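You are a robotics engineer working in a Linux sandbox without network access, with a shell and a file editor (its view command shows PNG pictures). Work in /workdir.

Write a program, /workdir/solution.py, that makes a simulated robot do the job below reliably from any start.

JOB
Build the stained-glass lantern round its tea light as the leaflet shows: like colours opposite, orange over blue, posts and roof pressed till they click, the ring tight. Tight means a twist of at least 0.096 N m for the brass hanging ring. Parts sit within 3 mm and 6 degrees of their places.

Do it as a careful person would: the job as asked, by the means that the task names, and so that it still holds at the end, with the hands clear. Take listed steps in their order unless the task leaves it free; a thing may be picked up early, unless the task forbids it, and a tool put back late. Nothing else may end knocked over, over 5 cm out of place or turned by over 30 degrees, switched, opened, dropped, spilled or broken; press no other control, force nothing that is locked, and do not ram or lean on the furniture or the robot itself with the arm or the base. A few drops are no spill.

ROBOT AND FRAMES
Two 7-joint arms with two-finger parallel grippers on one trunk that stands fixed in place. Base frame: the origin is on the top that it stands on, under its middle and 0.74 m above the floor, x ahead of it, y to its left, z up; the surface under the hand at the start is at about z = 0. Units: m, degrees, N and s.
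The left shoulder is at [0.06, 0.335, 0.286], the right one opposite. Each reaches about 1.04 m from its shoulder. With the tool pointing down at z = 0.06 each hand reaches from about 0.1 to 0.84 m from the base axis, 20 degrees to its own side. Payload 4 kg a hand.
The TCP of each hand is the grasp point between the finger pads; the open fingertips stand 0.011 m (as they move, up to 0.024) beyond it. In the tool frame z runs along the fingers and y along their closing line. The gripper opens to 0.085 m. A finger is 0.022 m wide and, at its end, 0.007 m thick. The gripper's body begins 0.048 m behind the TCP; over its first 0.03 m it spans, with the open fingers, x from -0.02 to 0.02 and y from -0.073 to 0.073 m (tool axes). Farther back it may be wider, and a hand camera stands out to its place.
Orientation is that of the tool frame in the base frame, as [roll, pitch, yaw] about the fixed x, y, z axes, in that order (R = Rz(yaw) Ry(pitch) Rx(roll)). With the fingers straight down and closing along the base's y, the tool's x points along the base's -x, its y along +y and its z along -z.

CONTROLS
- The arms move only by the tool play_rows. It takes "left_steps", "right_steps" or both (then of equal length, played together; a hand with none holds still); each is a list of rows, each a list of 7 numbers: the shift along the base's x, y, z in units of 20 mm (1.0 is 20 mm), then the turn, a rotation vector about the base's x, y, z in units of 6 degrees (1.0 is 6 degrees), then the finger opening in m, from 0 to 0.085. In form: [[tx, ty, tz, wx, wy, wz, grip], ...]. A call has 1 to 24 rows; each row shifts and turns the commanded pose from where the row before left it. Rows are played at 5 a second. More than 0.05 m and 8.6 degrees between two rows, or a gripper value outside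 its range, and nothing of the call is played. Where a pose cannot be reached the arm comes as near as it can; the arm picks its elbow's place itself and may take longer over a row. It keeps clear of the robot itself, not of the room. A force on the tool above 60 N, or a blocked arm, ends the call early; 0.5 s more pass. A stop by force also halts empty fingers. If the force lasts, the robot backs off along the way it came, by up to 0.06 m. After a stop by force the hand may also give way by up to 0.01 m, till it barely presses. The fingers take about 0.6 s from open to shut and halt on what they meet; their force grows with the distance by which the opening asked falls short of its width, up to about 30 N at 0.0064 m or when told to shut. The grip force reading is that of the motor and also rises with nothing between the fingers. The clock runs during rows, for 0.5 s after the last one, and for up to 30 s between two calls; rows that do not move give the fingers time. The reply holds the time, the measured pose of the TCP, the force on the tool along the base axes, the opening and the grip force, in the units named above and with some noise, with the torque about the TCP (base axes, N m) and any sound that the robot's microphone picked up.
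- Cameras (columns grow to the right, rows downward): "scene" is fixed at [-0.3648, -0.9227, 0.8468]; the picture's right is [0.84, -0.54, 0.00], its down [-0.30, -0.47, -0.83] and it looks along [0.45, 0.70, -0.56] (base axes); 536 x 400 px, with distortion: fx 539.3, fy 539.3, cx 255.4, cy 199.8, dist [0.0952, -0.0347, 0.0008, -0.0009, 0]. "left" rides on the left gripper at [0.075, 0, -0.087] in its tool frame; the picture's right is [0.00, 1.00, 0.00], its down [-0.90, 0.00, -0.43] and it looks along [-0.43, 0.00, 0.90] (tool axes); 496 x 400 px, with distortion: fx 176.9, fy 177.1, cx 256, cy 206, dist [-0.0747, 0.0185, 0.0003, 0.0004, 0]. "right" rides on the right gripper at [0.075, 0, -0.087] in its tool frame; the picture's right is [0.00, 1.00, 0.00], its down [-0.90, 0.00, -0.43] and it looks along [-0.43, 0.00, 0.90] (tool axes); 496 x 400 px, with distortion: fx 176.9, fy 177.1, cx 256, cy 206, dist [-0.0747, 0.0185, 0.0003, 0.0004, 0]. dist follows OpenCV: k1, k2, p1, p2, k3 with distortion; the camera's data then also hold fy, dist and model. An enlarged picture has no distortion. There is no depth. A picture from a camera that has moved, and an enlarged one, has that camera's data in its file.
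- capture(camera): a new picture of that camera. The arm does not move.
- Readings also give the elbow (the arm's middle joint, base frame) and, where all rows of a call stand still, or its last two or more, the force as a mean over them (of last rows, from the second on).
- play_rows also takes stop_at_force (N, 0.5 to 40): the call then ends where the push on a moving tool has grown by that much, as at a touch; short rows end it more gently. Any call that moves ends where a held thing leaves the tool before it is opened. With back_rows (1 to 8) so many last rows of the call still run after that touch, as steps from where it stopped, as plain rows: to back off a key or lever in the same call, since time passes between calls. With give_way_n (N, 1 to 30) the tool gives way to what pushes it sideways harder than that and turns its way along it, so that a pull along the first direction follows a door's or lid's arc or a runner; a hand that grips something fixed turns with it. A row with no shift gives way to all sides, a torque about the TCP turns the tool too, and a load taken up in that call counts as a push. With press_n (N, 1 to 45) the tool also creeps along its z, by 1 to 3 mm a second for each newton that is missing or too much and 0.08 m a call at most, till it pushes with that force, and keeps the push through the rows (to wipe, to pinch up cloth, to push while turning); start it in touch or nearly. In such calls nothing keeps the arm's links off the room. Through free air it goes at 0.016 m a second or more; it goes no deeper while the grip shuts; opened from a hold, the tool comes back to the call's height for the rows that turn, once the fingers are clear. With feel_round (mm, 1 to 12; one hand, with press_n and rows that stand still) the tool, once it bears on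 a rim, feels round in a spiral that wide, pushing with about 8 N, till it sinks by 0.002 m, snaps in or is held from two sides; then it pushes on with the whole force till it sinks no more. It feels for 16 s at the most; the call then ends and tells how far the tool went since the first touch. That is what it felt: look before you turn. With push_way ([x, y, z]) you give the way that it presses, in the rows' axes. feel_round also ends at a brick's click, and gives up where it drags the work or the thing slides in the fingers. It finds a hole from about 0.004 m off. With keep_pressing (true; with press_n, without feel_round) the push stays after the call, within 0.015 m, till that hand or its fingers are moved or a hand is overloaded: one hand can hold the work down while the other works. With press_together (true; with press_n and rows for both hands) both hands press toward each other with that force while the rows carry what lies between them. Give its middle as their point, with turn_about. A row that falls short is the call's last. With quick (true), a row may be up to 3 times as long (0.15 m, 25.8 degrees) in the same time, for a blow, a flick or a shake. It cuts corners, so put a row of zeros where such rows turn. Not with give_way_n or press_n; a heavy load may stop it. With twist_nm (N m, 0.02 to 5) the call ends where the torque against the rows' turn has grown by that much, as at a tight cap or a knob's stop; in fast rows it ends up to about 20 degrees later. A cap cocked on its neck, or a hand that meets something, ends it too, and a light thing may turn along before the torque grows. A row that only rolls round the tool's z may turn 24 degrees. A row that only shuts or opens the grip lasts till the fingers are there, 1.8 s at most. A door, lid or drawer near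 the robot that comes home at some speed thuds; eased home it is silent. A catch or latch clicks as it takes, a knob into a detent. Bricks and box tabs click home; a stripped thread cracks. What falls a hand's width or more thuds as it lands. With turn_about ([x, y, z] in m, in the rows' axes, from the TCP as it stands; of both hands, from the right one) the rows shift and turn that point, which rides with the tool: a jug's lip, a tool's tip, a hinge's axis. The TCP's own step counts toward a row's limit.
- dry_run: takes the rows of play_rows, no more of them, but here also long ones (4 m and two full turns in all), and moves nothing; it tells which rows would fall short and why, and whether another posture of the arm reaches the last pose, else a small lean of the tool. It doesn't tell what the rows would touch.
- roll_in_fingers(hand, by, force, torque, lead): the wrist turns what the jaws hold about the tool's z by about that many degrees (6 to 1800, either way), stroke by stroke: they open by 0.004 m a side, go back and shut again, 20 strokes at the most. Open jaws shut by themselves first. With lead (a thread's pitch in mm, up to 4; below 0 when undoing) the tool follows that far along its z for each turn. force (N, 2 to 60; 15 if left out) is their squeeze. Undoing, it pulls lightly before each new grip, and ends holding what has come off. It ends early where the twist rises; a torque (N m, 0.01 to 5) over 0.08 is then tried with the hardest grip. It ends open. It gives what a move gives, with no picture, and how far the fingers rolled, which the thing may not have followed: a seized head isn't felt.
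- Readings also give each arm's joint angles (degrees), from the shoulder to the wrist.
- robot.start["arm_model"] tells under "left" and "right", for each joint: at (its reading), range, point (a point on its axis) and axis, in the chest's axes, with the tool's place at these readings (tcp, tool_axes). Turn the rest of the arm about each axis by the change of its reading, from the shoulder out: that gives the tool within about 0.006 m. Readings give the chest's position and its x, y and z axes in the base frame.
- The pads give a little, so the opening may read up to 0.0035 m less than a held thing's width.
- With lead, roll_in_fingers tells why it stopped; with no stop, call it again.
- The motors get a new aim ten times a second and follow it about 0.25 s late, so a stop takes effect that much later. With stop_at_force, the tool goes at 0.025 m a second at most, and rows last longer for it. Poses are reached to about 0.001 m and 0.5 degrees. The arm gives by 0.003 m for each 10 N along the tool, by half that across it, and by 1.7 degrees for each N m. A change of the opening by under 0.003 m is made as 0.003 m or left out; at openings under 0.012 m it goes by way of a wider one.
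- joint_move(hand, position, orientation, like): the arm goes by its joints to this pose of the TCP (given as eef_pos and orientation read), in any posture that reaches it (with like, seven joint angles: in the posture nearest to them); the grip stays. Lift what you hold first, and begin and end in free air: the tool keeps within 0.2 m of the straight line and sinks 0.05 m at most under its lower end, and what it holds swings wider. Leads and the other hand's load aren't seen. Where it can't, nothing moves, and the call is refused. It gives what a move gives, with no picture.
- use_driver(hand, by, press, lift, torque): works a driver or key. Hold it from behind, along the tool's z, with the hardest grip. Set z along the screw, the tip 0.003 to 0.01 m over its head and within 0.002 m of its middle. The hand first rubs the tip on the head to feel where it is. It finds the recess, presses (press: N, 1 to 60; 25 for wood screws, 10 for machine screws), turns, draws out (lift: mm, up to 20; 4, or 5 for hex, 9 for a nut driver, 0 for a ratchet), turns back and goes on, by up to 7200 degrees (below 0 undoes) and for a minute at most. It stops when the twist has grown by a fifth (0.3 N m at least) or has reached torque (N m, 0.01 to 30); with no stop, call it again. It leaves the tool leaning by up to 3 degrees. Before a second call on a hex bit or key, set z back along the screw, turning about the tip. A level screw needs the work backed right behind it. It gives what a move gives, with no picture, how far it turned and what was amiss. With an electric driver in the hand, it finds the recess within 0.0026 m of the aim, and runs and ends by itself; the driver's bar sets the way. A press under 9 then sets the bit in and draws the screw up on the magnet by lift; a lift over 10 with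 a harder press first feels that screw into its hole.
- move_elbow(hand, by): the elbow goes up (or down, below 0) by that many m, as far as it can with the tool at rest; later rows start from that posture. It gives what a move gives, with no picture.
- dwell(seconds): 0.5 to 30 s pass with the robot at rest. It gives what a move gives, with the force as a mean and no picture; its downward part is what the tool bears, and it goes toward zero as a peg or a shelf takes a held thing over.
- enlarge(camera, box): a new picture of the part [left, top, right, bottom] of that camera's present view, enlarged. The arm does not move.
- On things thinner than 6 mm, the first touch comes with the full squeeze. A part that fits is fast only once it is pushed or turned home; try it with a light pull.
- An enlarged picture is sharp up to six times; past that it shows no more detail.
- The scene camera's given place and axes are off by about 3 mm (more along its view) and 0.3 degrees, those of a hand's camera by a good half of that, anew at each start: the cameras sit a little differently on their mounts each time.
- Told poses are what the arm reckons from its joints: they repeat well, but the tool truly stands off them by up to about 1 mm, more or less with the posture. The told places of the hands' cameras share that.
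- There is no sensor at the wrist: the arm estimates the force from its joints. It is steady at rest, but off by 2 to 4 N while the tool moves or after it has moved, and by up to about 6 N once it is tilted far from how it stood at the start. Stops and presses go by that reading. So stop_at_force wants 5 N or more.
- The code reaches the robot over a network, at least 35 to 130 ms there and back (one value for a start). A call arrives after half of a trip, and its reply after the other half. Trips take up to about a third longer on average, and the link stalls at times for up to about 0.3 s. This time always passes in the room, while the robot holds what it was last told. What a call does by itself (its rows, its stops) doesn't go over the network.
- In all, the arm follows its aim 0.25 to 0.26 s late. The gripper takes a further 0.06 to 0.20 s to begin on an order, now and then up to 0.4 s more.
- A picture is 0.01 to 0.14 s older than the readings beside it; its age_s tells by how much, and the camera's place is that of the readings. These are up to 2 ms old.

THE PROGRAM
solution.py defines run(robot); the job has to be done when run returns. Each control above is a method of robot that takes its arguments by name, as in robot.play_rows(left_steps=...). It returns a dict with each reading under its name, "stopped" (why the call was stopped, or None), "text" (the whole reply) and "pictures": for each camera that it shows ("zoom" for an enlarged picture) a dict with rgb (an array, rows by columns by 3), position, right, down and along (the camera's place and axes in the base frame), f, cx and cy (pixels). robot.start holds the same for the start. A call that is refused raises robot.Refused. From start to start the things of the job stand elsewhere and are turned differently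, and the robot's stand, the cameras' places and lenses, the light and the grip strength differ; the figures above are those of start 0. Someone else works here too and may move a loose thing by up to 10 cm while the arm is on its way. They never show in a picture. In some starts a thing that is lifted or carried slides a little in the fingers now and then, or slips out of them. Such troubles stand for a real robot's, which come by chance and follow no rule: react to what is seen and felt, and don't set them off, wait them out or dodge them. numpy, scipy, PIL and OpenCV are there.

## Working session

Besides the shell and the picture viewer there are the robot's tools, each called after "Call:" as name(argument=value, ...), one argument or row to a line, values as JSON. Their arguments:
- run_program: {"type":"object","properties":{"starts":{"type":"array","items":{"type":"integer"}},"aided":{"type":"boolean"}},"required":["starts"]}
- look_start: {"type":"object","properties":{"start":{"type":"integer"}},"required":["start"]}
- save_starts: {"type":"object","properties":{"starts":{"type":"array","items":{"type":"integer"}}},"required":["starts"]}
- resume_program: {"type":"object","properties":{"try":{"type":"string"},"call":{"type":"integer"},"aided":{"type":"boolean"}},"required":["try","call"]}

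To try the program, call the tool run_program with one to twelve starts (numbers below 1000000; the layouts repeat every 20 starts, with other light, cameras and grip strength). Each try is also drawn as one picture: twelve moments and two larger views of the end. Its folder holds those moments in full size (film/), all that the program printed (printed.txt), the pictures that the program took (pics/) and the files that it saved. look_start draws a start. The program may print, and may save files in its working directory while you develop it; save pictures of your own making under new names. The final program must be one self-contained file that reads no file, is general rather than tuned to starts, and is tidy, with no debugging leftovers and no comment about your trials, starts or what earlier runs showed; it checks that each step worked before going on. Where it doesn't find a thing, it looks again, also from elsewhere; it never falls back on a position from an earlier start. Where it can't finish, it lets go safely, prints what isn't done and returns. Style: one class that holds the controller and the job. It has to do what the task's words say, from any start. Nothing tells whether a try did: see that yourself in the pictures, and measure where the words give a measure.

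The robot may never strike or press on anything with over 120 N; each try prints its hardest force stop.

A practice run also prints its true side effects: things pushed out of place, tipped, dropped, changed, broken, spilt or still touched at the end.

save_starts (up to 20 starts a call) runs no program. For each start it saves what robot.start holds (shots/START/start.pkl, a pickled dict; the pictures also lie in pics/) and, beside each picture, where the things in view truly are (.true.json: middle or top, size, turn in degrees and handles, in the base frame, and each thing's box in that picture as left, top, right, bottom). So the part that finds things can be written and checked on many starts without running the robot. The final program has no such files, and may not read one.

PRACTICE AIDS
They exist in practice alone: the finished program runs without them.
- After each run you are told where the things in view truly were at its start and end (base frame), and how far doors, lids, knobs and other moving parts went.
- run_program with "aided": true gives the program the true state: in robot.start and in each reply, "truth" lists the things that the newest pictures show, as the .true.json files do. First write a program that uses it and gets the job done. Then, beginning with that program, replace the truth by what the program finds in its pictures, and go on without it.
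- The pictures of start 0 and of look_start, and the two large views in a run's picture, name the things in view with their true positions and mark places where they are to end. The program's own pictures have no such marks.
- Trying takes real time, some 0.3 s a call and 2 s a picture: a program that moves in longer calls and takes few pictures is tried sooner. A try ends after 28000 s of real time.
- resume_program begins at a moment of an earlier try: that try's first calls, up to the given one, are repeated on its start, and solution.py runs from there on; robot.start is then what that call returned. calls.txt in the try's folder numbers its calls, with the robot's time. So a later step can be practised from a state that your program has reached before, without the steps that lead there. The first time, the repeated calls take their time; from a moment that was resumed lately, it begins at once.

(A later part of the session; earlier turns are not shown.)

```bash
cd /workdir; sed -n 480,900p src/main.py
```

```text
def keeps_clear(side, place, axes):
    """Whether a hand that comes at this place along its fingers keeps off the other, parked one and the trunk."""
    way = (place - np.outer((150, 300, 420), axes[:, 2]))[:, :2] * [1, side]
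    return (np.linalg.norm(way - PARKING[:2] * [1, -1], axis=1).min() > 150
            and (way[-1, 0] > 100 or way[-1, 1] > 170))


def grasps(part, pose):
    """Ways to take a fallen part, whose middle has this pose, between the jaws."""
    middle, frame = pose
    half = np.abs(part.body[0]).max((0, 1))
    on_its_side = part is not BAR or abs(frame[2, 2]) < 0.97
    if np.median(half) < 10:
        length = frame[:, half.argmax()]
        up = unit(UP - length[2] * length)
        frame = np.array([np.cross(up, length), up, length] if part is POST else [length, up, np.cross(length, up)]).T
    for axis, flip in product(np.flatnonzero((half < 40) & (abs(frame[2]) < 0.72)), (1, -1)):
        closing = flip * frame[:, axis]
        down = unit(closing[2] * closing - UP)
        plumb = np.array([np.cross(closing, down), closing, down]).T
        square = np.degrees(np.arctan(frame[:, 1] @ plumb[:, 0] / (frame[:, 1] @ down))) if axis != 1 else 0
        offsets = [np.zeros(3)] + [side * 0.55 * half[i] * np.eye(3)[i]
                                   for i in range(3) if i != axis and half[i] > 15 for side in (1, -1)]
        rolls = (0, -15, 15) if half[axis] < 10 else (0,)
        for offset, lean, roll in product(offsets, (square, *range(-45, 46, 15)), rolls):
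            axes = plumb @ spin('y', lean) @ spin('x', roll)
            inward = frame.T @ axes[:, 2]
            if axes[2, 2] > -0.68 or abs(inward) @ half + inward @ offset > 50:
                continue
            proper = (axis == 0 and lean == square and not roll and (part in RACKED or axes[:, 0] @ frame[:, 2] > 0)
                      and abs(offset[2] + part.top / 2 - side_height(part)) < 2 and on_its_side)
            cost = (np.degrees(np.arccos(-axes[2, 2])) / 30 + abs(closing[2]) * 3 + abs(lean - square) / 40
                    + abs(roll) / 15 + np.linalg.norm(offset) / 40 - (frame @ offset)[2] / 12 - 1.5 * proper
                    - (part is BAR and axis == 0))
            place = middle + frame @ offset
            for hand, side in SIDES.items():
                stretch = np.linalg.norm(place - (WRIST + 12) * axes[:, 2] - SHOULDER * [1, side, 1])
                turn = abs(wrist_turn(hand, axes))
                if 262 < stretch < 680 and turn < 145 and keeps_clear(side, place, axes):
                    yield Grasp(cost + max(stretch - 520, 0) / 100 + turn / 400, hand, place, axes,
                                2 * half[axis], proper)


def kinship(grasp, other):
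    """1 if two grasps put the fingers in nearly the same places, less if they only close the same way."""
    agreement = abs(np.diag(grasp.axes.T @ other.axes))
    return 1 if np.linalg.norm(grasp.middle - other.middle) < 8 and agreement.sum() > 2.8 else 0.3 * agreement[1]


class HeldUp(RuntimeError):
    pass


class LanternBuilder:
    def __init__(self, robot):
        self.robot = robot
        self.reading = robot.start
        self.aim = {hand: self.tool(hand) for hand in SIDES}
        self.grip = {hand: PAD_OPENING for hand in SIDES}
        self.lens = {hand: robot.start['pictures'][hand] for hand in SIDES}
        self.mount = {}
        for hand, lens in self.lens.items():
            camera = 1000 * np.array(lens['position']), np.array([lens[k] for k in ('right', 'down', 'along')]).T
            self.mount[hand] = compose(inverse(self.tool(hand)), camera)
        self.hand = None
        self.part = self.hold = self.clarity = self.ends = None
        self.lantern = None
        self.board = 15.0
        self.ceiling = POST_TOP + 55.0
        self.surveys, self.spots, self.wood = [], {}, {}
        self.chance = np.random.default_rng(0)
        self.snaps = self.pops = self.catches = 0
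        self.done = 0

    # ------------------------------------------------------------ readings and moves

    def call(self, control, **arguments):
        """Calls a control, keeps its readings and counts the catches that snap in or pop out."""
        reply = getattr(self.robot, control)(**arguments)
        heard = str(reply.get('heard'))
        self.snaps += heard.count('snap')
        self.pops += heard.count('pop')
        self.reading = {**self.reading, **reply}
        return reply

    def tool(self, hand=None):
        hand = hand or self.hand
        return 1000 * np.array(self.reading[hand + '_eef_pos']), spin('xyz', self.reading[hand + '_orientation'])

    def load(self):
        """Where the held part is."""
        return compose(self.tool(), inverse(self.hold))

    def gap(self):
        return 1000 * self.reading[self.hand + '_opening']

    def holding(self):
        return self.grip[self.hand] == 0 and self.gap() > 1.5

    def lost(self):
        """Whether the part that should be in the hand is not."""
        return bool(self.part) and abs(self.gap() - self.part.held) > 2.0

    def catch_open(self):
        """Whether one of the catches made so far has popped out and not snapped in again."""
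        return self.snaps - self.pops < self.catches

    def rows_to(self, goal, step, turn):
        shift, twist = difference(self.aim[self.hand], goal)
        count = int(max(1, np.ceil(np.linalg.norm(shift) / step), np.ceil(np.linalg.norm(twist) / turn)))
        self.aim[self.hand] = goal
        return [[*map(float, shift / count / 20), *map(float, twist / count / 6), self.grip[self.hand] / 1000]] * count

    def move(self, *goals, step=40.0, turn=8.0, trim=0.6, **options):
        """Takes the tool through the poses; False if it was stopped. It stays put once it has lost its part.

        The share `trim` of what it then misses is made up in the next move: for free air only."""
        if self.lost():
            return False
        way = unit(goals[-1][0] - self.aim[self.hand][0])
        rows = [row for goal in goals for row in self.rows_to(goal, step, turn)]
        for first in range(0, len(rows), 24):
            if self.call('play_rows', **{self.hand + '_steps': rows[first:first + 24]}, **options)['stopped']:
                on_the_way = goals[-1][0] + (self.tool()[0] - goals[-1][0]) @ way * way, goals[-1][1]
                self.aim[self.hand] = on_the_way if 'stop_at_force' in options else self.tool()
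                return False
        shift, twist = difference(goals[-1], self.tool())
        if trim and np.linalg.norm(shift) > 3:
            trim = 1.0
        self.aim[self.hand] = (goals[-1][0] + trim * shift,
                               Rotation.from_rotvec(np.radians(trim * twist)).as_matrix() @ goals[-1][1])
        return True

    def set_grip(self, opening):
        self.grip[self.hand] = opening
        self.move(self.aim[self.hand], trim=0)

    def fly(self, goal):
        """Goes up, across above the kit and down again; False if it didn't get there."""
        start = self.aim[self.hand]
        below = self.hold[0][2] + hover(self.part) - HOVER if self.part else FINGERTIPS
        level = max(goal[0][2], self.ceiling + below)
        turn = wrist_turn(self.hand, goal[1]) - wrist_turn(self.hand, start[1])
        way = [at_height(start, level)] * 2 * int(start[0][2] < level - 10)
        way += [turned(at_height(start, level), turn / 2)] * int(abs(turn) > 150) + [at_height(goal, level)] * 2
        way = way * int(distance(start, goal) > 15) + [goal] * 2
        return self.move(*way) and np.linalg.norm(self.tool()[0] - goal[0]) < 10

    def wound_up(self):
        """Whether the upper arm has tipped over backwards, a posture that soon runs into the joints' ends."""
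        return self.reading[self.hand + '_joint angles'][1] < 0

    def park(self):
        """Takes the hand aside, and there brings a wound-up arm back to its first posture."""
        hand = self.hand
        aside = PARKING * [1, SIDES[hand], 1], pointing_down(0, 0)
        if (not self.fly(aside) or self.wound_up()) and not self.lost():
            with suppress(self.robot.Refused):
                self.call('move_elbow', hand=hand, by=0.2)
                self.call('joint_move', hand=hand, position=(aside[0] / 1000).tolist(),
                          orientation=Rotation.from_matrix(aside[1]).as_euler('xyz', degrees=True).tolist(),
                          like=self.robot.start[hand + '_joint angles'])
                self.aim[hand] = self.tool()

    def travel(self, goal):
        """Flies to the goal, by way of the parking place if the arm's posture is a poor one."""
        if self.fly(goal) and (self.holding() or not self.wound_up()):
            return
        self.park()
        if not self.fly(goal) and not self.lost():
            raise HeldUp(f'the {self.hand} hand was held up on its way')

    def use(self, hand):
        """Makes this the working hand, with the other one out of its way."""
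        if self.hand not in (hand, None):
            self.park()
        self.hand = hand

    def press(self, limit):
        """Pushes straight down, harder and harder, till a catch is heard or the limit is reached, and eases off."""
        sounds = self.snaps + self.pops
        for _ in range(14):
            self.move(raised(self.aim[self.hand], -1.3), trim=0)
            if self.snaps + self.pops > sounds or self.reading[self.hand + '_wrist_force'][2] > limit:
                break
        self.ease_off()

    def ease_off(self):
        self.move(at_height(self.aim[self.hand], self.tool()[0][2]), trim=0)

    def prod(self, spot, limit):
        """Presses on a spot with the shut fingertips; gives the height at which they came to rest."""
        self.grip[self.hand] = 0
        touch = spot[0] + FINGERTIPS * UP, pointing_down(heading(spot), 0)
        self.travel(raised(touch, 8))
        self.move(raised(touch, -3), step=2, trim=0, stop_at_force=8)
        self.press(limit)
        height = self.aim[self.hand][0][2] - FINGERTIPS
        self.move(raised(touch, 10), trim=0)
        return height

    # ------------------------------------------------------------ seeing

    def picture(self, box):
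        """An enlarged picture. A hand's first one is of the whole bench, so its middling tint is the wood's."""
        picture = self.call('enlarge', camera=self.hand, box=[int(edge) for edge in box])['pictures']['zoom']
        view = develop(picture, compose(self.tool(), self.mount[self.hand]))
        if self.hand not in self.wood:
            self.wood[self.hand] = np.median(view['tint'][:len(view['tint']) * 2 // 3], (0, 1))
        return {**view, 'tint': view['tint'] - self.wood[self.hand]}

    def close_up(self, edges, pose, slack):
        """A picture of where an outline should be, with some room round it."""
        lens = self.lens[self.hand]
        size = np.array(lens['rgb'].shape[1::-1])
        whole = {'camera': compose(self.tool(), self.mount[self.hand]), 'f': lens['f'],
                 'centre': np.array([lens['cx'], lens['cy']])}
        pixels = joined(*(drawn(whole, edges + (i * slack, i * slack, 0), pose)[0] for i in (-1, 1)))
        low, high = np.clip([pixels.min(0), pixels.max(0)], 0, size)
        half = (size - 1) / 2 * np.clip(((high - low) / size).max(), 1 / 6, 1)
        middle = np.clip((low + high) / 2, half, size - 1 - half)
        return self.picture([*(middle - half), *(middle + half)])

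    def measure(self, edges, pose, spans):
        """Takes a close picture of where an outline should be and fits it; None if it isn't there."""
        found, clarity = fit(self.close_up(edges, pose, spans[ACROSS] + 6), edges, pose, spans)
        return found if clarity > CLEAR else None

    def camera_at(self, place, axes):
        return place - axes @ self.mount[self.hand][0], axes

    def shift_camera(self, by):
        self.mount[self.hand] = self.mount[self.hand][0] + by, self.mount[self.hand][1]

    def calibrate(self):
        """Corrects the camera's place on its mount by where it sees the finger pads."""
        for _ in range(3):
            seen = self.measure(PAD_EDGES, self.tool(), {ALONG: 4, ACROSS: 4, HEIGHT: 6})
            if seen:
                self.shift_camera(-compose(inverse(self.tool()), seen)[0])
                return
            self.travel(raised(self.aim[self.hand], 30))
        raise RuntimeError(f'the {self.hand} camera does not show the fingers')

    def feel_base(self, guess):
        """Measures the base and touches it; the height felt settles how far the camera is from the pads."""
        base = self.inspect(BASE, guess)
        if not base:
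            raise RuntimeError(f'the {self.hand} camera does not show the base')
        to_pads = PAD_EDGES.mean((0, 1)) - self.mount[self.hand][0]
        way = self.tool()[1] @ to_pads
        error = (self.prod(compose(base, upright(38, 0, 0)), 8) - base[0][2]) / way[2]
        self.shift_camera(error * to_pads)
        return base[0] + error * way, base[1]

    def both_hands(self):
        """Makes each hand the working one in turn."""
        for hand in sorted(SIDES, key=lambda name: name != self.hand):
            self.use(hand)
            yield hand

    def survey(self, x, y, z):
        """Each hand takes a picture of its half of the bench."""
        first = not self.surveys
        self.surveys = []
        self.spots = {part.name: self.spots[part.name] for part in RACKED if part.name in self.spots}
        for hand in self.both_hands():
            self.grip[hand] = PAD_OPENING
            self.travel(self.camera_at(np.array([x, y * SIDES[hand], z], float), pointing_down(0, 25)))
            lens = self.lens[hand]
            self.surveys.append(self.picture(np.tile([lens['cx'], lens['cy']], 2)
                                             + lens['f'] * np.array([-0.85, -0.82, 0.85, 0.54])))
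            if first:
                self.calibrate()

    def lantern_hull(self):
        if not self.lantern:
            return None
        top = POST_TOP + 5 if self.catches else 0
        box = [(1.4 * x, 1.4 * y, z) for x, y in CORNERS for z in (-BASE_HEIGHT, top)]
        return self.lantern[0] + box @ self.lantern[1].T

    def blobs(self, part, z):
        """The rims, laid on this level, of the survey's patches in the part's colour, each with its view."""
        for view in self.surveys:
            for rim in patches(view, masked(view, part.colour, self.lantern_hull())):
                yield view, on_level(view, rim, z)[:, :2].astype(np.float32)

    def likely_spots(self, part):
        """Rough poses of what looks like this part in the survey, the least slanted sights first."""
        foot = self.board + part.rest
        spots = []
        for view, rim in self.blobs(part, foot + part.level):
            middle, sides, angle = cv2.minAreaRect(rim)
            if not (part.length[0] < max(sides) < part.length[1] and part.width[0] < min(sides) < part.width[1]):
                continue
            poses = [upright(*middle, foot, angle + 90 * (sides[1] > sides[0]))]
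            if part is POST:
                poses = [upright(*point, foot, heading(self.lantern)) for point in rim[::12]
                         if np.linalg.norm(point - self.lantern[0][:2]) > 95]
            if part.colour == 'copper':
                fits = [fit(view, part.edges, pose, {ALONG: 9, ACROSS: 9}) for pose in poses]
                poses = [pose for pose, clarity in fits if clarity > CLEAR]
            spots += [(distance(pose, view['camera']), pose) for pose in poses]
        return distinct(spots, 25)

    def inspect(self, part, pose, clear=CLEAR):
        """Brings the hand down over a part in two stages and measures it at each; None if it isn't there."""
        self.grip[self.hand] = part.opening
        easy = 20 * SIDES[self.hand]
        slim = np.abs(part.edges[..., :2]).max() < 15
        for slack, turn in ((12, part.period / 2 if slim else 6), (4, 8 if slim else 2)):
            yaw = easy + wrap(heading(pose) - easy, part.period) if part.period else 0
            pose = compose(pose, upright(0, 0, 0, yaw - heading(pose)))
            low = compose(pose, grip_on(part, headroom(part)))
            if slack > 4:
                self.travel(compose(pose, grip_on(part, max(self.ceiling - pose[0][2] - part.tips[1],
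                                                            headroom(part) + 10))))
            elif not self.move(low, low, step=5, stop_at_force=12):
                return None
            spans = {ALONG: slack, ACROSS: slack, HEIGHT: slack / 2 * (part is BASE), YAW: turn * bool(part.period)}
            view = self.close_up(part.edges, pose, slack + 6)
            pose, clarity = fit(view, part.edges, pose, {way: span for way, span in spans.items() if span})
            if clarity < clear or wrong_glass(view, part, pose):
                return None
        return pose

    def use_nearer(self, pose):
        self.use('left' if pose[0][1] > (self.lantern[0][1] if self.lantern else 0) else 'right')

    def find(self, part):
        """Leaves a hand just over such a part and gives its pose; None if the survey shows none that stands."""
        if part.name not in self.spots:
            self.spots[part.name] = self.likely_spots(part)
        while self.spots[part.name]:
            spot = self.spots[part.name].pop(0)
            self.use_nearer(spot)
            pose = self.inspect(part, spot)
            if pose:
                return pose
        return None

    def fallen_spots(self, part):
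        """Where the survey shows patches that may be such a part, however it lies; those of the best size first."""
        level = self.board + 15
        face = 4 * np.sort(np.abs(part.body[0]).max((0, 1)))[1:].prod()
        spots = [(abs(np.log(cv2.contourArea(rim) / face + 1e-3)), upright(*cv2.minAreaRect(rim)[0], level))
                 for _, rim in self.blobs(part, level)]
        return distinct([spot for spot in spots if spot[0] < 2.4], 50)[:3]

    def find_fallen(self, part, spot):
        """The pose of the middle of such a part near the spot, from three close views; None if there is none."""
        self.use_nearer(spot)
        self.grip[self.hand] = 85
        views, seeds = [], []
        for ahead, aside in ((10, 75), (70, 0), (10, -75)):
            place = np.array([np.clip(spot[0][0] + ahead, 190 + ahead, 340), spot[0][1] + aside, self.board + 265])
            self.travel(self.camera_at(place, pointing_down(0, 10)))
            view = self.close_up(oblong(170, 200, 0), spot, 0)
            views.append({**view, 'mask': masked(view, part.colour, self.lantern_hull())})
            pixels = np.argwhere(views[-1]['mask'])[:, ::-1]
            pixels = pixels[np.linalg.norm(on_level(view, pixels, spot[0][2]) - spot[0], axis=1) < 75]
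            if len(pixels):
                heights = self.chance.uniform(self.board - 15, self.board + 55, (5000, 1))
                seeds.append(on_level(view, self.chance.choice(pixels, 5000), heights))
        if not seeds:
            return None
        pose, score = match(views, part.body, joined(*seeds), self.chance)
        return pose if score > (1.15 if part is POST else 0.9) else None

    def clear_spot(self):
        """The plainest stretch of wood in the survey that is apart from the lantern and the other hand."""
        places = np.array([(x, y * SIDES[self.hand], self.board) for x in range(290, 351, 6)
                           for y in range(-160, 241, 10)])
        places = places[np.linalg.norm(places - self.lantern[0], axis=1) > 175]
        disc = joined(*(arc(radius, 0)[:, 0] for radius in range(8, 57, 4)))
        plain = [coloured(view, 'wood') & (view['slopes'][..., ::2].sum(2) < 0.025 ** 2) for view in self.surveys]
        shares = [sample(mask[..., None], project(view, places[:, None] + disc)).mean((1, 2))
                  for view, mask in zip(self.surveys, plain)]
        return places[(np.max(shares, 0) - abs(places[:, 1]) / 1e4).argmax()]

    def check_hold(self):
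        """Measures where the part sits between the fingers, at the height that it is thought to have."""
        part, load = self.part, self.load()
        view = self.close_up(part.edges, load, 9)
        seen, self.clarity = fit(view, part.edges, load, {ALONG: 4, ACROSS: 1.5})
        if self.clarity > CLEAR:
            self.hold = compose(inverse(seen), self.tool())
        if part in PANES:
            self.ends = compose(inverse(self.tool()), settle(view, pane_ends(part.top), self.load(), END_SPANS)[0])

    def pane_unmoved(self):
        """Whether both ends of the held pane are seen where they were when it was gripped.

        The camera sees the pane edge-on, so it can tell that it has slid but not how it now lies."""
        ends, before = pane_ends(self.part.top), compose(self.tool(), self.ends)
        view = self.close_up(self.part.edges, self.load(), 9)
        clarity = support(view, *drawn(view, ends, before)[:2]).reshape(2, -1).mean(1).min()
        shift = np.linalg.norm(settle(view, ends, before, END_SPANS)[0][0] - before[0])
        return clarity > 0.07 and shift < 0.6 and share(view, self.part.colour, ends * [0.96, 0.4, 1], before) > 0.8

    def check_slide(self):
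        """Whether it is known how the part sits in the fingers; allows for a slide or swivel that can be measured."""
        part, load = self.part, self.load()
        if part in PANES:
            return self.pane_unmoved()
        view = self.close_up(part.edges, load, 12)
        seen, clarity = fit(view, part.edges, load, {ACROSS: 1.5})
        swivel = {YAW: 20} if part in (ROOF, RING) else {}
        slides = [fit(view, part.edges, raised(load, -by), {ACROSS: 1.5, HEIGHT: 6, **swivel})
                  for by in np.arange(5, depth(part), 10)]
        slid, slid_clarity = max(slides, key=lambda found: found[1])
        shift, twist = difference(load, slid)
        if (shift[2] < -1.2 or abs(twist[2]) > 1.5) and slid_clarity > clarity + 0.06:
            seen, clarity = slid, slid_clarity
            if part is BAR:
                seen, clarity = settle(view, part.edges, slid, {ALONG: 2, ACROSS: 1.5, HEIGHT: 4, TILT: 8})
        if clarity > CLEAR:
            self.hold = compose(inverse(seen), self.tool())
```

```bash
cd /workdir; sed -n 900,1320p src/main.py
```

```text
            self.hold = compose(inverse(seen), self.tool())
        return clarity > max(CLEAR, 0.6 * self.clarity)

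    def sight(self, x, y, yaw, rise):
        """With the camera straight over the part's place, measures the lantern there; False if it isn't seen."""
        part = self.part
        mark, spans = POST_TOPS, dict.fromkeys((ALONG, ACROSS), 4 + rise / 3)
        if part is TEA_LIGHT:
            mark = BASE_EDGES
        elif part is POST:
            mark = SOCKET + (x, y, 0)
        elif part is ROOF:
            mark = NEAR_POST_TOPS
        elif part is RING:
            mark = ROOF_EDGES + (0, 0, ROOF_SEAT)
        if part not in (POST, RING):
            spans[YAW] = 1.5 + rise / 15
        middle = compose(self.lantern, upright(x, y, 0))[0] if part is POST else self.lantern[0]
        over = compose(compose(self.lantern, upright(x, y, part.entry + hover(part) + rise, yaw)), self.hold)
        self.travel(at_height(self.camera_at(middle, over[1]), over[0][2]))
        seen = not self.lost() and self.measure(mark, self.lantern, spans)
        self.lantern = seen or self.lantern
        return bool(seen)

    def in_place(self, part, goal):
        """Whether a picture shows the part at its goal; looks again from higher up if not.

        Of panes and bars only the long sides count, as their ends lie in the posts' dark grooves."""
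        edges, spans = part.edges, {ALONG: 5, ACROSS: 5}
        if part in RACKED:
            edges, spans = edges[abs(edges[..., 0]).max(1) < 32], {ACROSS: 5}
        for rise in (0, 30, 60):
            if rise:
                self.move(raised(self.aim[self.hand], 30))
            seen = self.measure(edges, goal, spans)
            if seen and distance(seen, goal) < 3:
                return True
        return False

    # ------------------------------------------------------------ handling

    def close_on(self, part, pose):
        """Comes down on the part under the hand and shuts the fingers; False if something is in the way."""
        self.move(compose(pose, grip_on(part, headroom(part))))
        if part is BAR:
            pose = at_height(pose, max(pose[0][2], self.board + 6.5))
        if not self.move(compose(pose, grip_on(part, 3)), step=5, stop_at_force=10):
            return False
        self.move(compose(pose, grip_on(part)))
        self.set_grip(0)
        return self.holding()

    def take_up(self, part, pose):
        """Notes how the gripped part sits and draws it out of its rack; False if it didn't come along."""
        offset, axes = compose(inverse(pose), self.tool())
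        self.part = part
        self.hold = offset * [1, 0, 1], pointing_down(0, np.degrees(np.arcsin(-axes[0, 2])))
        if not self.lost():
            self.check_hold()
        lift = max(27, (part.entry - part.seat + 5) * (distance(pose, self.lantern) < 70))
        return self.move(raised(self.aim[self.hand], lift), step=5) and not self.lost()

    def pick(self, part, pose):
        if self.close_on(part, pose) and self.take_up(part, pose):
            return True
        self.let_go(part)
        return False

    def let_go(self, part):
        self.part = None
        self.set_grip(part.opening)
        self.move(raised(self.aim[self.hand], headroom(part) - 3), step=8)

    def renew_hold(self):
        """Stands the held post or pane on a clear spot, which tells how far it hangs down.

        A pane also rights itself there between the opened fingers."""
        part, spot = self.part, upright(*self.clear_spot())
        self.travel(compose(raised(spot, hover(part)), self.hold))
        self.sink(self.board - (12 if part is POST else 1), step=2, stop_at_force=7)
        if self.lost():
            return
        if part is POST:
            spot = at_height(self.load(), self.board)
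        else:
            self.part = None
            self.set_grip(part.opening)
            self.move(*2 * [compose(spot, grip_on(part))], step=5)
            self.set_grip(0)
        self.take_up(part, spot)

    def lay_down(self):
        """Lowers whatever is in the hand onto a clear spot, lets go and gives the spot; a pane is tipped over."""
        self.part = None
        on_edge = self.gap() < 3.6
        spot = self.clear_spot(), pointing_down(0 if on_edge else 90 * SIDES[self.hand], 0)
        self.travel(at_height(spot, self.ceiling + 100))
        self.move(raised(spot, 125))
        self.move(raised(spot, finger_reach(self.gap())), step=4, trim=0, stop_at_force=7)
        self.set_grip(min(self.gap() + 14, 85))
        aside = np.array([0, 35 * on_edge * np.sign(spot[0][1] - self.lantern[0][1]), 12])
        self.move((self.aim[self.hand][0] + aside, spot[1]), at_height(spot, self.ceiling), step=10)
        return upright(*spot[0] + aside)

    def move_by_loop(self, pose):
        """Takes a ring whose nut can't be got at by its loop to a clear spot."""
        self.grip[self.hand] = LOOP.opening
        if self.close_on(LOOP, pose):
            self.lay_down()
        else:
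            self.let_go(LOOP)

    def has_room(self, grasp):
        """Whether the hand's body stays off the bench and the lantern on its way to this grasp."""
        tools = [backed((grasp.middle, grasp.axes), by) for by in (8, 50, 100)]
        hull = (joined(*(place + HAND_HULL @ axes.T for place, axes in tools)) - self.lantern[0]) @ self.lantern[1]
        return (hull[:, 2] > np.where(abs(hull[:, :2]).max(1) < 56, POST_TOP + 8, 5)).all()

    def grab(self, grasp):
        """Feels its way down round a fallen part and lifts it; None if it was blocked, False if it missed."""
        self.use(grasp.hand)
        opening = self.grip[self.hand] = min(grasp.width + 13, 85)
        deepest = backed((grasp.middle, grasp.axes), finger_reach(opening) - 7)
        above = backed(deepest, max(30, (grasp.middle[2] - self.ceiling) / grasp.axes[2, 2]))
        if not self.fly(above):
            self.park()
            return None
        if self.move(backed(deepest, 18), step=5, trim=0, stop_at_force=8):
            self.move(deepest, step=2, trim=0, stop_at_force=8)
        held = None
        if np.linalg.norm(self.tool()[0] - deepest[0]) < 12 + 11 * abs(grasp.axes[2, 0]):
            self.set_grip(max(grasp.width - 8, 0))
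            held = (abs(self.gap() - grasp.width) < np.clip(grasp.width / 2, 2, 7)
                    and self.move(backed(self.aim[self.hand], 25), step=4, trim=0, stop_at_force=14))
            self.set_grip(0 if held else opening)
        self.move(above, at_height(above, self.ceiling + 80), step=20)
        return held and self.holding()

    def hand_over(self, part):
        """Holds the part by its ends up to the other hand, which takes it as it would from its rack."""
        giver, side = self.hand, SIDES[self.hand]
        taker, = set(SIDES) - {giver}
        offered = HANDOVER, spin('x', 45 * side)
        sideways = side_height(part) * UP, pointing_down(90 * side, 90)
        self.travel(compose(offered, backed(sideways, finger_reach(self.gap()) - 4)))
        if not self.holding():
            return False
        self.hand = taker
        pose = self.inspect(part, offered, 0.7 * CLEAR)
        taken = pose and self.close_on(part, pose)
        if not taken:
            self.set_grip(part.opening)
            self.move(compose(pose or offered, grip_on(part, headroom(part) + 10)))
            self.use(giver)
            self.lay_down()
            return False
        self.hand = giver
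        self.set_grip(min(self.gap() + 14, 85))
        self.move(backed(self.aim[giver], 70), step=15)
        self.use(taker)
        if not self.take_up(part, pose):
            self.lay_down()
            return False
        if part is not BAR:
            self.renew_hold()
        return True

    def grab_somehow(self, part, pose, failed):
        """Tries the best grasps on a fallen part and gives the one that holds it; None if none does."""
        options = list(filter(self.has_room, grasps(part, pose)))
        for _ in range(4 * bool(options)):
            grasp = min(options, key=lambda grasp: grasp.cost + sum(kinship(grasp, other) for other in failed))
            held = self.grab(grasp)
            if held:
                return grasp
            failed += [grasp] * (2 if held is None else 1)
            if held is not None:
                break
        return None

    def retrieve(self, part, failed):
        """Takes up a part that has fallen over; True if that leaves it upright in a hand.

        One that can't be taken by its ends where it lies is first moved to a clear spot."""
        pose = next(filter(None, (self.find_fallen(part, spot) for spot in self.fallen_spots(part))), None)
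        for _ in range(3):
            if not pose:
                break
            if part in RACKED and abs(pose[1][2, 0]) < 0.09 and (part is BAR or abs(pose[1][2, 2]) > 0.99):
                foot = self.board + part.rest * (pose[0][2] - part.top / 2 > self.board + 5)
                standing = self.inspect(part, upright(*pose[0][:2], foot, heading(pose)))
                if standing and self.pick(part, standing):
                    return True
            grasp = self.grab_somehow(part, pose, failed)
            if not grasp or grasp.proper and abs(self.gap() - grasp.width) < 3:
                return bool(grasp) and self.hand_over(part)
            pose = self.find_fallen(part, self.lay_down())
        return False

    def fetch(self, part):
        """Gets such a part upright into a hand; looks again from elsewhere as long as that fails."""
        failed, misses = [], 0
        for viewpoint in [None] + 2 * VIEWPOINTS:
            try:
                if viewpoint:
                    self.survey(*viewpoint)
                pose = self.find(part)
                if pose and part is TEA_LIGHT:
                    pose = turned(pose, SIDES[self.hand] * (0, 90, 45, 135)[misses % 4])
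                if pose and self.pick(part, pose):
                    return
                misses += bool(pose)
                if pose and part is RING and misses > 1:
                    self.move_by_loop(pose)
                if part.body and viewpoint and self.retrieve(part, failed):
                    return
            except HeldUp:
                self.withdraw()
        raise RuntimeError(f'no {part.name} could be found and picked up')

    def carry(self, *poses, **options):
        """Takes the held part through the poses."""
        return self.move(*(compose(pose, self.hold) for pose in poses), **options)

    def line_up(self, entry):
        """Comes down to just over the entry in small steps, making up what the foot misses sideways."""
        self.carry(raised(entry, 7), step=10)
        bias = np.zeros(3)
        for count, rise in enumerate((4.5, 2.8, 1.5, 2.5, 1.5, 2.5, 1.5)):
            miss = (self.load()[0] - entry[0]) * [1, 1, 0]
            if count in (3, 5) and np.linalg.norm(miss) < 0.3:
                break
            bias -= 0.6 * miss * (count > 0)
            self.carry(raised((entry[0] + bias, entry[1]), rise), trim=0)

    def sink(self, z, **options):
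        """Lowers the held part's foot straight down towards this height; gives how far it stays above it."""
        foot = compose(self.aim[self.hand], inverse(self.hold))[0][2]
        self.move(raised(self.aim[self.hand], z - foot), trim=0, **options)
        return self.load()[0][2] - z

    def insert(self, goal, wary):
        """Feeds the held part into its place and down to its seat; False if it won't go."""
        part = self.part
        entry = raised(goal, part.entry - part.seat)
        for nudge in NUDGES:
            self.carry(raised(entry, hover(part)))
            if self.lost() or not self.check_slide() and wary:
                return False
            self.line_up(compose(entry, upright(*nudge, 0)))
            if self.sink(entry[0][2] - 3, step=1) < 1.5 or part is RING:
                break
        else:
            return False
        if part is ROOF:
            return not self.catch_open()
        start, snaps = self.aim[self.hand], self.snaps
        overshoot, shortfall = (2, 6) if part in (POST, RING) else (0, 2.5)
        for nudge in NUDGES:
            if any(nudge):
                self.move(at_height((start[0] + goal[1] @ (*nudge, 0), start[1]), self.tool()[0][2] + 2), trim=0)
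            seated = self.sink(goal[0][2] - overshoot, step=4, stop_at_force=8) < shortfall
            if seated or part is RING or part is POST and self.snaps > snaps:
                return True
        return False

    def secure(self, goal, snaps):
        """Makes the seated part fast in the way that it takes; False if no catch is heard beyond so many snaps.

        The roof is let go before it is pressed, so that it centres itself and doesn't lever a post out."""
        part = self.part
        if part is RING:
            return self.start_thread(goal)
        if part not in (POST, ROOF):
            return True
        if part is ROOF:
            self.let_go(part)
            self.prod(raised(goal, part.top), ROOF_PUSH)
        elif self.snaps == snaps:
            self.press(POST_PUSH)
        self.catches += self.snaps > snaps
        return self.snaps > snaps

    def reseat(self, newest):
        """Presses posts that have popped out home again; once the roof is on, through the top of the newest part."""
        tops, push = [newest], ROOF_PUSH
        if self.catches <= len(CORNERS):
            tops = [compose(self.lantern, upright(x, y, POST_TOP)) for x, y in CORNERS[:self.catches]]
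            push = POST_PUSH
        for top in 3 * sorted(tops, key=lambda top: distance(top, newest)):
            if self.catch_open():
                self.prod(top, push)

    def start_thread(self, goal):
        """Gives the ring half a turn under a light push; True if a light pull then finds it fast."""
        foot = at_height(goal, self.load()[0][2] - 1.2)
        self.carry(foot, screwed(foot, 90), screwed(foot, 180), trim=0)
        height = self.tool()[0][2]
        self.move(at_height(self.aim[self.hand], height + 2.5), trim=0)
        fast = self.tool()[0][2] - height < 1.0
        self.ease_off()
        return fast

    def loop_lead(self, guess, span):
        """By how much the ring's loop is turned anticlockwise from the hand."""
        load = self.load()
        seen = self.measure(LOOP_EDGES, turned(load, guess), {ALONG: 3, ACROSS: 2.5, YAW: span})
        return wrap(heading(seen) - heading(load), 180) if seen else None

    def tighten(self, goal):
        """Screws the ring down till the pads, at their hardest grip, slip round on its nut.

        That takes over twice the twist asked for. The loop must not be jammed against the pads,
        so they grip some way back, and a picture after each step shows whether it has followed."""
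        foot = screwed(goal, 180)
        self.part, self.hold = None, grip_on(RING)
        yaw, lead, stalls = -180, 0, 0
        for _ in range(70):
            if lead is None or lead > 12 - RING_LEAD or yaw - RING_STEP < -200:
                self.set_grip(RING.opening)
                lead = self.loop_lead(0, 90) if lead is None else lead
                back = wrap(yaw + (lead or 0) + RING_LEAD + 65, 180) - 65 - yaw
                self.carry(foot, turned(foot, back / 2), turned(foot, back), turn=22)
                foot, yaw = turned(foot, back), yaw + back
                if lead is None:
                    continue
                self.set_grip(0)
                lead = -RING_LEAD
            self.carry(foot, screwed(foot, RING_STEP), turn=16, trim=0)
            foot, yaw = screwed(foot, RING_STEP), yaw - RING_STEP
            before, lead = lead, self.loop_lead(lead + RING_STEP / 2, 35)
            stalls = stalls + 1 if lead is not None and lead - before > RING_STEP * 2 / 3 else 0
            if stalls == 2:
                return True
        return False

    def place(self, x, y, across):
        """Takes the held part to its place and makes it fast there; gives that place, or None if it failed."""
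        part = self.part
        yaw = 90 * SIDES[self.hand] * across + 90 * (part is RING)
        for attempt in range(7 if part in PANES else 3):
            seen = self.sight(x, y, yaw, 15 * (attempt % 3))
            goal, snaps = compose(self.lantern, upright(x, y, part.seat, yaw)), self.snaps
            if seen and self.insert(goal, wary=attempt < 5) and self.secure(goal, snaps) and not self.lost():
                return goal
            if self.holding():
                self.sink(goal[0][2] + part.entry - part.seat + hover(part), step=5)
            if not self.holding() or part is ROOF and self.catch_open():
                break
            if part in (POST, *PANES):
                self.renew_hold()
            else:
                self.check_slide()
                self.check_hold()
        if self.holding():
            self.lay_down()
            self.reseat(raised(goal, part.top))
            return None
        if distance(self.tool(), goal) < 40:
            self.spots.setdefault(part.name, []).insert(0, goal)
        self.let_go(part)
        return None

    def mount_part(self, part, x, y, across):
        for _ in range(4):
            self.fetch(part)
            goal = self.place(x, y, across)
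            if goal:
                break
        else:
            raise RuntimeError(f'the {part.name} would not go into its place')
        fast = part is not RING or self.tighten(goal)
        self.let_go(part)
        if not fast:
            raise RuntimeError('the ring was not seen to get tight')
        self.ceiling = max(self.ceiling, goal[0][2] + part.top + 25)
        if part is not RING and not self.in_place(part, goal):
            raise RuntimeError(f'the {part.name} is not to be seen in its place')
        self.reseat(raised(goal, part.top))
        if self.catch_open():
            raise RuntimeError('a catch has come open')

    def build(self):
        for viewpoint in VIEWPOINTS:
            self.survey(*viewpoint)
            base = self.find(BASE)
            if base:
                break
        else:
            raise RuntimeError('the base was not to be seen')
        for _ in self.both_hands():
            base = self.feel_base(base)
        self.lantern = upright(*base[0], wrap(heading(base), 90))
        self.board = base[0][2] - BASE_HEIGHT
        self.ceiling = base[0][2] + POST_TOP + 25
        self.spots = {part.name: self.likely_spots(part) for part in RACKED}
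        for step in STEPS:
            self.mount_part(*step)
            self.done += 1

    def withdraw(self):
        for _ in self.both_hands():
            if self.holding():
                self.lay_down()
        self.use(None)

    def run(self):
        for stage in (self.build, self.withdraw):
            try:
                stage()
            except (RuntimeError, self.robot.Refused) as trouble:
                print(f'Stopped: {trouble}.')
        missing = ', '.join(step[0].name for step in STEPS[self.done:])
        print(f'Not done: {missing}.' if missing else 'The lantern is built.')


def run(robot):
    LanternBuilder(robot).run()
```

```bash
cd /workdir; cat dev/debug.py; cat dev/ev.sh; cat dev/l.sh; cat /tmp/pw.py
```

```text
# ======== development layer
import pickle as _pickle, traceback as _tb
np.set_printoptions(precision=2, suppress=True, linewidth=200)
_fit = fit
_LAST = {}
def fit(view, edges, pose, spans):
    found, q = _fit(view, edges, pose, spans)
    if view is _LAST.get('view'):
        self = _LAST['dev']
        self.rec.update(edges=edges, guess=pose, spans=spans, found=found, q=q)
        self.rec.setdefault('fits', []).append((edges, pose, spans, found, q))
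        _pickle.dump(self.rec, open(self.name + '.pkl', 'wb'))
        _log(f'  M {self.name} q={q:.2f} at {found[0]} yaw {heading(found):.1f} change {_rel(pose, found)}')
    return found, q
_match = match
def match(views, body, seeds, chance):
    P, q = _match(views, body, seeds, chance)
    self = _LAST['dev']; ims = []
    for v in views:
        im = np.ascontiguousarray(v['rgb'][:, :, ::-1])
        for a, b in project(v, P[0] + body[0] @ P[1].T):
            cv2.line(im, tuple((a * 16).astype(int)), tuple(((a + b) * 8).astype(int)), (255, 255, 0), 1, cv2.LINE_AA, 4)
        ims.append(im[:390, :480])
    cv2.imwrite(f'match{self.n:03d}.png', np.hstack(ims))
    T = min(self.reading.get('truth') or [{'centre': [0, 0, 0]}], key=lambda t: np.linalg.norm(1000 * np.array(t['centre']) - P[0]))
    _log(f'  R match{self.n:03d} q {q:.2f} at {P[0]} tilt {np.degrees(np.arccos(P[1][2, 2])):.0f} yaw {heading(P):.0f} | truth {T.get("name")} {T["centre"]} yaw {T.get("yaw")} tilt {T.get("tilt")}')
    return P, q
def _rel(a, b):
    d = compose(inverse(a), b); return np.r_[d[0], np.degrees(Rotation.from_matrix(d[1]).as_rotvec())]
_LOG = open('log.txt', 'w')
def _log(*a): print(*a, file=_LOG, flush=True)
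class Dev(LanternBuilder):
    n = 0; calls = 0; where = ()
    clicks = property(lambda self: self.snaps - self.pops)
    def call(self, control, **a):
        r = super().call(control, **a); self.calls += 1
        h = self.hand; L = self.reading
        if control == 'enlarge': self.raw = r['pictures']['zoom']
        else:
            rows = a.get(h + '_steps', [])
            foot = ''
            if self.part: foot = f'foot {self.load()[0]} rot {np.degrees(Rotation.from_matrix(self.load()[1]).as_rotvec())}'
            _log(f'    #{self.calls} t{L["t"]} {"/".join(self.where[1:])} {h[0]} n{len(rows)} tcp {self.tool()[0]} {foot} F{L[h + "_wrist_force"]} Tz {L[h + "_torque"][2]} op {1000 * L[h + "_opening"]:.1f} J {np.round(L[h + "_joint angles"]).astype(int)} Ez {1000 * L[h + "_elbow"][2]:.0f}')
        if r.get('heard') or (r.get('stopped') and 'as much as was asked' not in r['stopped']):
            _log(f'  !! #{self.calls} t{L["t"]} step {self.done} {"/".join(self.where)} heard={r.get("heard")} clicks={self.clicks} stopped={r.get("stopped")}')
        return r
    def picture(self, box):
        v = super().picture(box); self.n += 1
        self.name = f'p{self.n:03d}_{self.done:02d}_{self.where[-1] if self.where else ""}'
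        cv2.imwrite(self.name + '.png', self.raw['rgb'][:, :, ::-1])
        self.rec = {'pic': {k: x for k, x in self.raw.items() if k != 'rgb'}, 'camera': v['camera'], 'tool': self.tool(), 'hand': self.hand,
                    'hold': self.hold if self.part else None, 'part': STEPS[min(self.done, 18)][0].name, 'truth': self.reading.get('truth'), 'lantern': self.lantern}
        self.rec['wood'] = self.wood[self.hand]; v['rgb'] = self.raw['rgb']
        _pickle.dump(self.rec, open(self.name + '.pkl', 'wb'))
        return v
    def close_up(self, *a):
        v = super().close_up(*a); _LAST['view'] = v; _LAST['dev'] = self
        return v
def _wrap(name):
    f = getattr(LanternBuilder, name)
    def g(self, *a, **k):
        self.where += (name,)
        if name == 'mount_part':
            _log(f'== step {self.done} {a[0].name} {a[1:]} call {self.calls} t {self.reading["t"]}')
            _pickle.dump({k: v for k, v in vars(self).items() if k in ('aim', 'grip', 'mount', 'hand', 'lantern', 'board', 'ceiling', 'snaps', 'pops', 'catches', 'done', 'calls', 'n', 'wood', 'lens')}, open(f'state{self.done:02d}.pkl', 'wb'))
        try:
            h0 = self.hold
            r = f(self, *a, **k)
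            if name == 'check_slide' and abs(h0[0][2] - self.hold[0][2]) > 0.5: _log(f'  !! #{self.calls} step {self.done} slide {self.hold[0][2] - h0[0][2]:.1f}')
            if name == 'check_slide' and abs(heading(h0) - heading(self.hold)) % 360 > 1 and abs(heading(h0) - heading(self.hold)) < 359: _log(f'  !! #{self.calls} step {self.done} swivel {wrap(heading(self.hold) - heading(h0), 360):.1f}')
            if r is False or (r is None and name == 'inspect'): _log(f'  !! #{self.calls} step {self.done} {name} -> {r}')
            if name in ('prod', 'loop_lead'): _log(f'  R {name} {r}')
            if name == 'clear_spot': _log(f'  R clear_spot {r}')
            if name == 'grab': _log(f'  R grab -> {r}: cost {a[0].cost:.1f} {a[0].hand} at {a[0].middle} z {a[0].axes[:, 2]} y {a[0].axes[:, 1]} x {a[0].axes[:, 0]} w {a[0].width:.0f} proper {a[0].proper}')
            if name in ('hand_over', 'retrieve', 'fetch', 'lay_down', 'renew_hold'): _log(f'  R {name} -> {r if name != "lay_down" else r[0]} #{self.calls} t {self.reading["t"]}')
            if name == 'sink': _log(f'  S sink left {r:.1f}')
            return r
        finally:
            self.where = self.where[:-1]
    setattr(Dev, name, g)
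for _n in [n for n in vars(LanternBuilder) if callable(getattr(LanternBuilder, n)) and n not in
           ('__init__', 'call', 'tool', 'load', 'lost', 'wound_up', 'catch_open', 'fly', 'close_up', 'shift_camera', 'both_hands', 'rows_to', 'move', 'picture', 'measure', 'camera_at', 'carry', 'run', 'build', 'likely_spots', 'gap', 'lantern_hull', 'blobs', 'use_nearer', 'has_room', 'holding', 'fallen_spots')]:
    _wrap(_n)
def run(robot):
    d = Dev(robot)
    try:
        d.run()
    except Exception:
        print(_tb.format_exc())
    print('t', d.reading['t'], 'calls', d.calls, 'pictures', d.n, 'clicks', d.clicks)
#!/bin/bash
for d in "$@"; do echo "### $d"; grep -E '!!|R (match|grab|hand_over|lay_down|renew_hold)' $d/log.txt | grep -v "heard=.*snap.* stopped=None" | grep -vE 'retrieve -> False|sight -> False|inspect -> None' | sed -E 's/mount_part\///; s/; the commanded.*//; s/ y \[.*\] w/ w/; s/ +/ /g; s/grooved lantern //; s/heard=None //' | cut -c1-${W:-170}; done
#!/bin/bash
# l.sh run from to
awk -v a=$2 -v b=$3 '/^    #/{n=substr($1,2)+0} n>=a && n<=b' runs/$1/log.txt | sed -E 's/ t[0-9.]+ / /; s/ J \[.*//; s/ Tz [-0-9.]+//; s/ +/ /g; s/(place|fetch|retrieve|mount_part)\///g; s/\[ /[/g; s/ \]/]/g' | cut -c1-${W:-150}
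import cv2,pickle,numpy as np,sys,glob
sys.path.insert(0,'src')
import main as M
np.set_printoptions(precision=1,suppress=True,linewidth=200)
for run in sys.argv[1:]:
    print('##',run)
    for f in sorted(glob.glob(f'runs/{run}/p*_sight.pkl')):
        step=int(f.split('/')[-1].split('_')[1])
        if not 5<=step<=17: continue
        r=pickle.load(open(f,'rb')); pic=dict(r['pic'],rgb=cv2.imread(f[:-3]+'png')[:,:,::-1])
        v=M.develop(pic,r['camera']); L=r['found']; o=[]
        for x,y in M.CORNERS:
            P=M.compose(L,M.upright(x,y,M.POST_TOP))
            s,q=M.fit(v,M.CROSS,P,{M.ALONG:2.5,M.ACROSS:2.5,M.YAW:8})
            d=M.compose(M.inverse(P),s)
            o.append(f'{d[0][0]:4.1f},{d[0][1]:4.1f} {M.heading(d):4.1f}' if q>0.35 else '      -       ')
        print(f.split('/')[-1][:7],f'L {L[0][0]:.1f} {L[0][1]:.1f} {M.heading(L):4.1f} |',' | '.join(o))
```

```bash
cd /workdir; W=200 dev/ev.sh runs/032_start317; python3 /tmp/pw.py 032_start317; grep -E "^== step 1[2-7]" runs/032_start317/log.txt; cat runs/032_start317/printed.txt
```

```text
### runs/032_start317
 !! #277 step 8 insert -> False
 R renew_hold -> None #285 t 377.3
 !! #419 step 13 insert -> False
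 R renew_hold -> None #427 t 568.7
 !! #462 step 14 insert -> False
 R renew_hold -> None #470 t 633.1
 !! #474 step 14 insert -> False
 R renew_hold -> None #482 t 653.2
 !! #486 step 14 insert -> False
 R renew_hold -> None #494 t 673.8
 !! #498 step 14 insert -> False
 R renew_hold -> None #506 t 693.4
 !! #510 step 14 insert -> False
 R renew_hold -> None #518 t 713.6
 !! #532 t731.1 step 14 place/insert/sink heard=pop, pop clicks=2 stopped=stopped in row 10 (right hand): the force on the tool changed by as much as was asked
 !! #534 t733.1 step 14 place/insert/sink heard=pop clicks=2 stopped=stopped in row 2 (right hand): the force on the tool changed by as much as was asked
 !! #536 t735.0 step 14 place/insert/sink heard=pop clicks=2 stopped=stopped in row 2 (right hand): the force on the tool changed by as much as was asked
 !! #540 step 14 insert -> False
 R renew_hold -> None #548 t 755.4
 !! #627 step 16 insert -> False
 R renew_hold -> None #635 t 871.8
## 032_start317
p044_05 L 230.3 -50.6  0.0 | -0.1,-0.1  0.3 |  0.0, 0.1  0.4 |  0.1,-0.1  0.8 | -0.0, 0.1  0.2
p050_06 L 230.4 -50.3  0.0 | -0.1,-0.2 -0.0 |  0.0, 0.1  0.4 |  0.1,-0.2  0.2 |  0.0, 0.1  0.3
p056_07 L 229.2 -49.9 -0.0 | -0.0,-0.1 -0.0 |  0.0, 0.1  0.6 |  0.0, 0.0  0.5 | -0.0,-0.0  0.3
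p062_08 L 229.5 -49.9 -0.0 | -0.1,-0.1 -0.2 | -0.0, 0.1  0.4 |  0.1,-0.0  1.2 |  0.0, 0.0  0.1
p065_08 L 229.3 -49.8  0.0 |  0.0,-0.1 -0.3 |  0.0, 0.0  0.0 | -0.0, 0.0  1.1 | -0.1,-0.0  0.1
p071_09 L 230.2 -50.2  0.0 | -0.1,-0.1  0.2 |  0.0, 0.1  0.3 |  0.1,-0.2  0.5 | -0.1, 0.1  0.1
p077_10 L 230.2 -50.4  0.0 | -0.1,-0.2  0.5 |  0.0, 0.2  0.4 |  0.2,-0.2  0.5 |  0.0, 0.2  0.0
p084_11 L 229.6 -49.7  0.0 | -0.0,-0.1 -0.3 | -0.0, 0.1  0.8 |  0.1,-0.0  0.5 | -0.0,-0.0  0.1
p090_12 L 229.8 -49.8  0.0 | -0.0,-0.1 -0.4 |  0.0, 0.1  0.5 |  0.1,-0.0  0.6 | -0.1,-0.0  0.0
p096_13 L 230.7 -49.4  0.1 | -0.1,-0.1  0.2 | -0.1, 0.2  0.1 |  0.1,-0.2  0.9 |  0.0, 0.3  0.5
p099_13 L 230.9 -49.5  0.0 | -0.1,-0.1  0.1 | -0.1, 0.2  0.1 |  0.1,-0.3  0.7 |  0.1, 0.4  0.1
p105_14 L 230.7 -49.7  0.1 | -0.1,-0.1  0.3 | -0.1, 0.3 -0.2 |  0.3,-0.3  0.6 |  0.2, 0.5  0.3
p108_14 L 230.9 -49.6  0.1 | -0.0,-0.1  0.4 | -0.1, 0.2 -0.1 |  0.1,-0.1  0.3 |  0.0, 0.4 -0.1
p111_14 L 230.8 -49.7  0.1 | -0.1,-0.1  0.3 | -0.0, 0.3  0.2 |  0.1,-0.3  0.8 |  0.1, 0.3  0.4
p114_14 L 230.7 -49.6  0.1 | -0.1,-0.1  0.2 | -0.1, 0.3 -0.0 |  0.2,-0.2  0.5 |  0.1, 0.4  0.4
p117_14 L 231.0 -49.7  0.0 | -0.1,-0.1  0.3 | -0.1, 0.2  0.0 |  0.2,-0.3  0.7 |  0.1, 0.3  0.5
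p120_14 L 230.9 -49.6  0.1 | -0.1,-0.1  0.4 | -0.1, 0.2 -0.3 |  0.1,-0.3  1.0 |  0.0, 0.5  0.2
p123_14 L 230.4 -49.9  0.3 | -0.0,-0.1  0.2 | -0.1, 0.2  0.3 |  0.1,-0.4  4.1 |  0.1, 0.4 -1.2
p129_15 L 230.2 -49.7  0.2 | -0.1,-0.1  0.0 | -0.1, 0.2  0.2 |  0.1,-0.3  4.3 |  0.2, 0.1 -0.8
p135_16 L 230.1 -49.8  0.3 | -0.1,-0.2  0.1 | -0.1, 0.2  0.2 |  0.2,-0.3  4.2 |  0.3, 0.3 -1.4
p138_16 L 229.9 -49.5  0.2 | -0.1,-0.2  0.0 | -0.1, 0.2  0.1 |  0.1,-0.3  3.6 |  0.2, 0.4 -0.6
p144_17 L 230.6 -49.5  0.4 |       -        |       -        |  0.0,-0.4  4.1 | -0.0, 0.2 -1.2
== step 12 glazing bar (0, 42, False) call 377 t 497.0
== step 13 orange pane (42, 0, True) call 404 t 531.5
== step 14 orange pane (-42, 0, True) call 444 t 588.4
== step 15 red pane (0, -42, False) call 586 t 809.3
== step 16 red pane (0, 42, False) call 613 t 841.0
== step 17 roof (0, 0, False) call 652 t 889.7
Stopped: a catch has come open.
Not done: roof, ring.
t 971.6 calls 734 pictures 146 clicks 4
```

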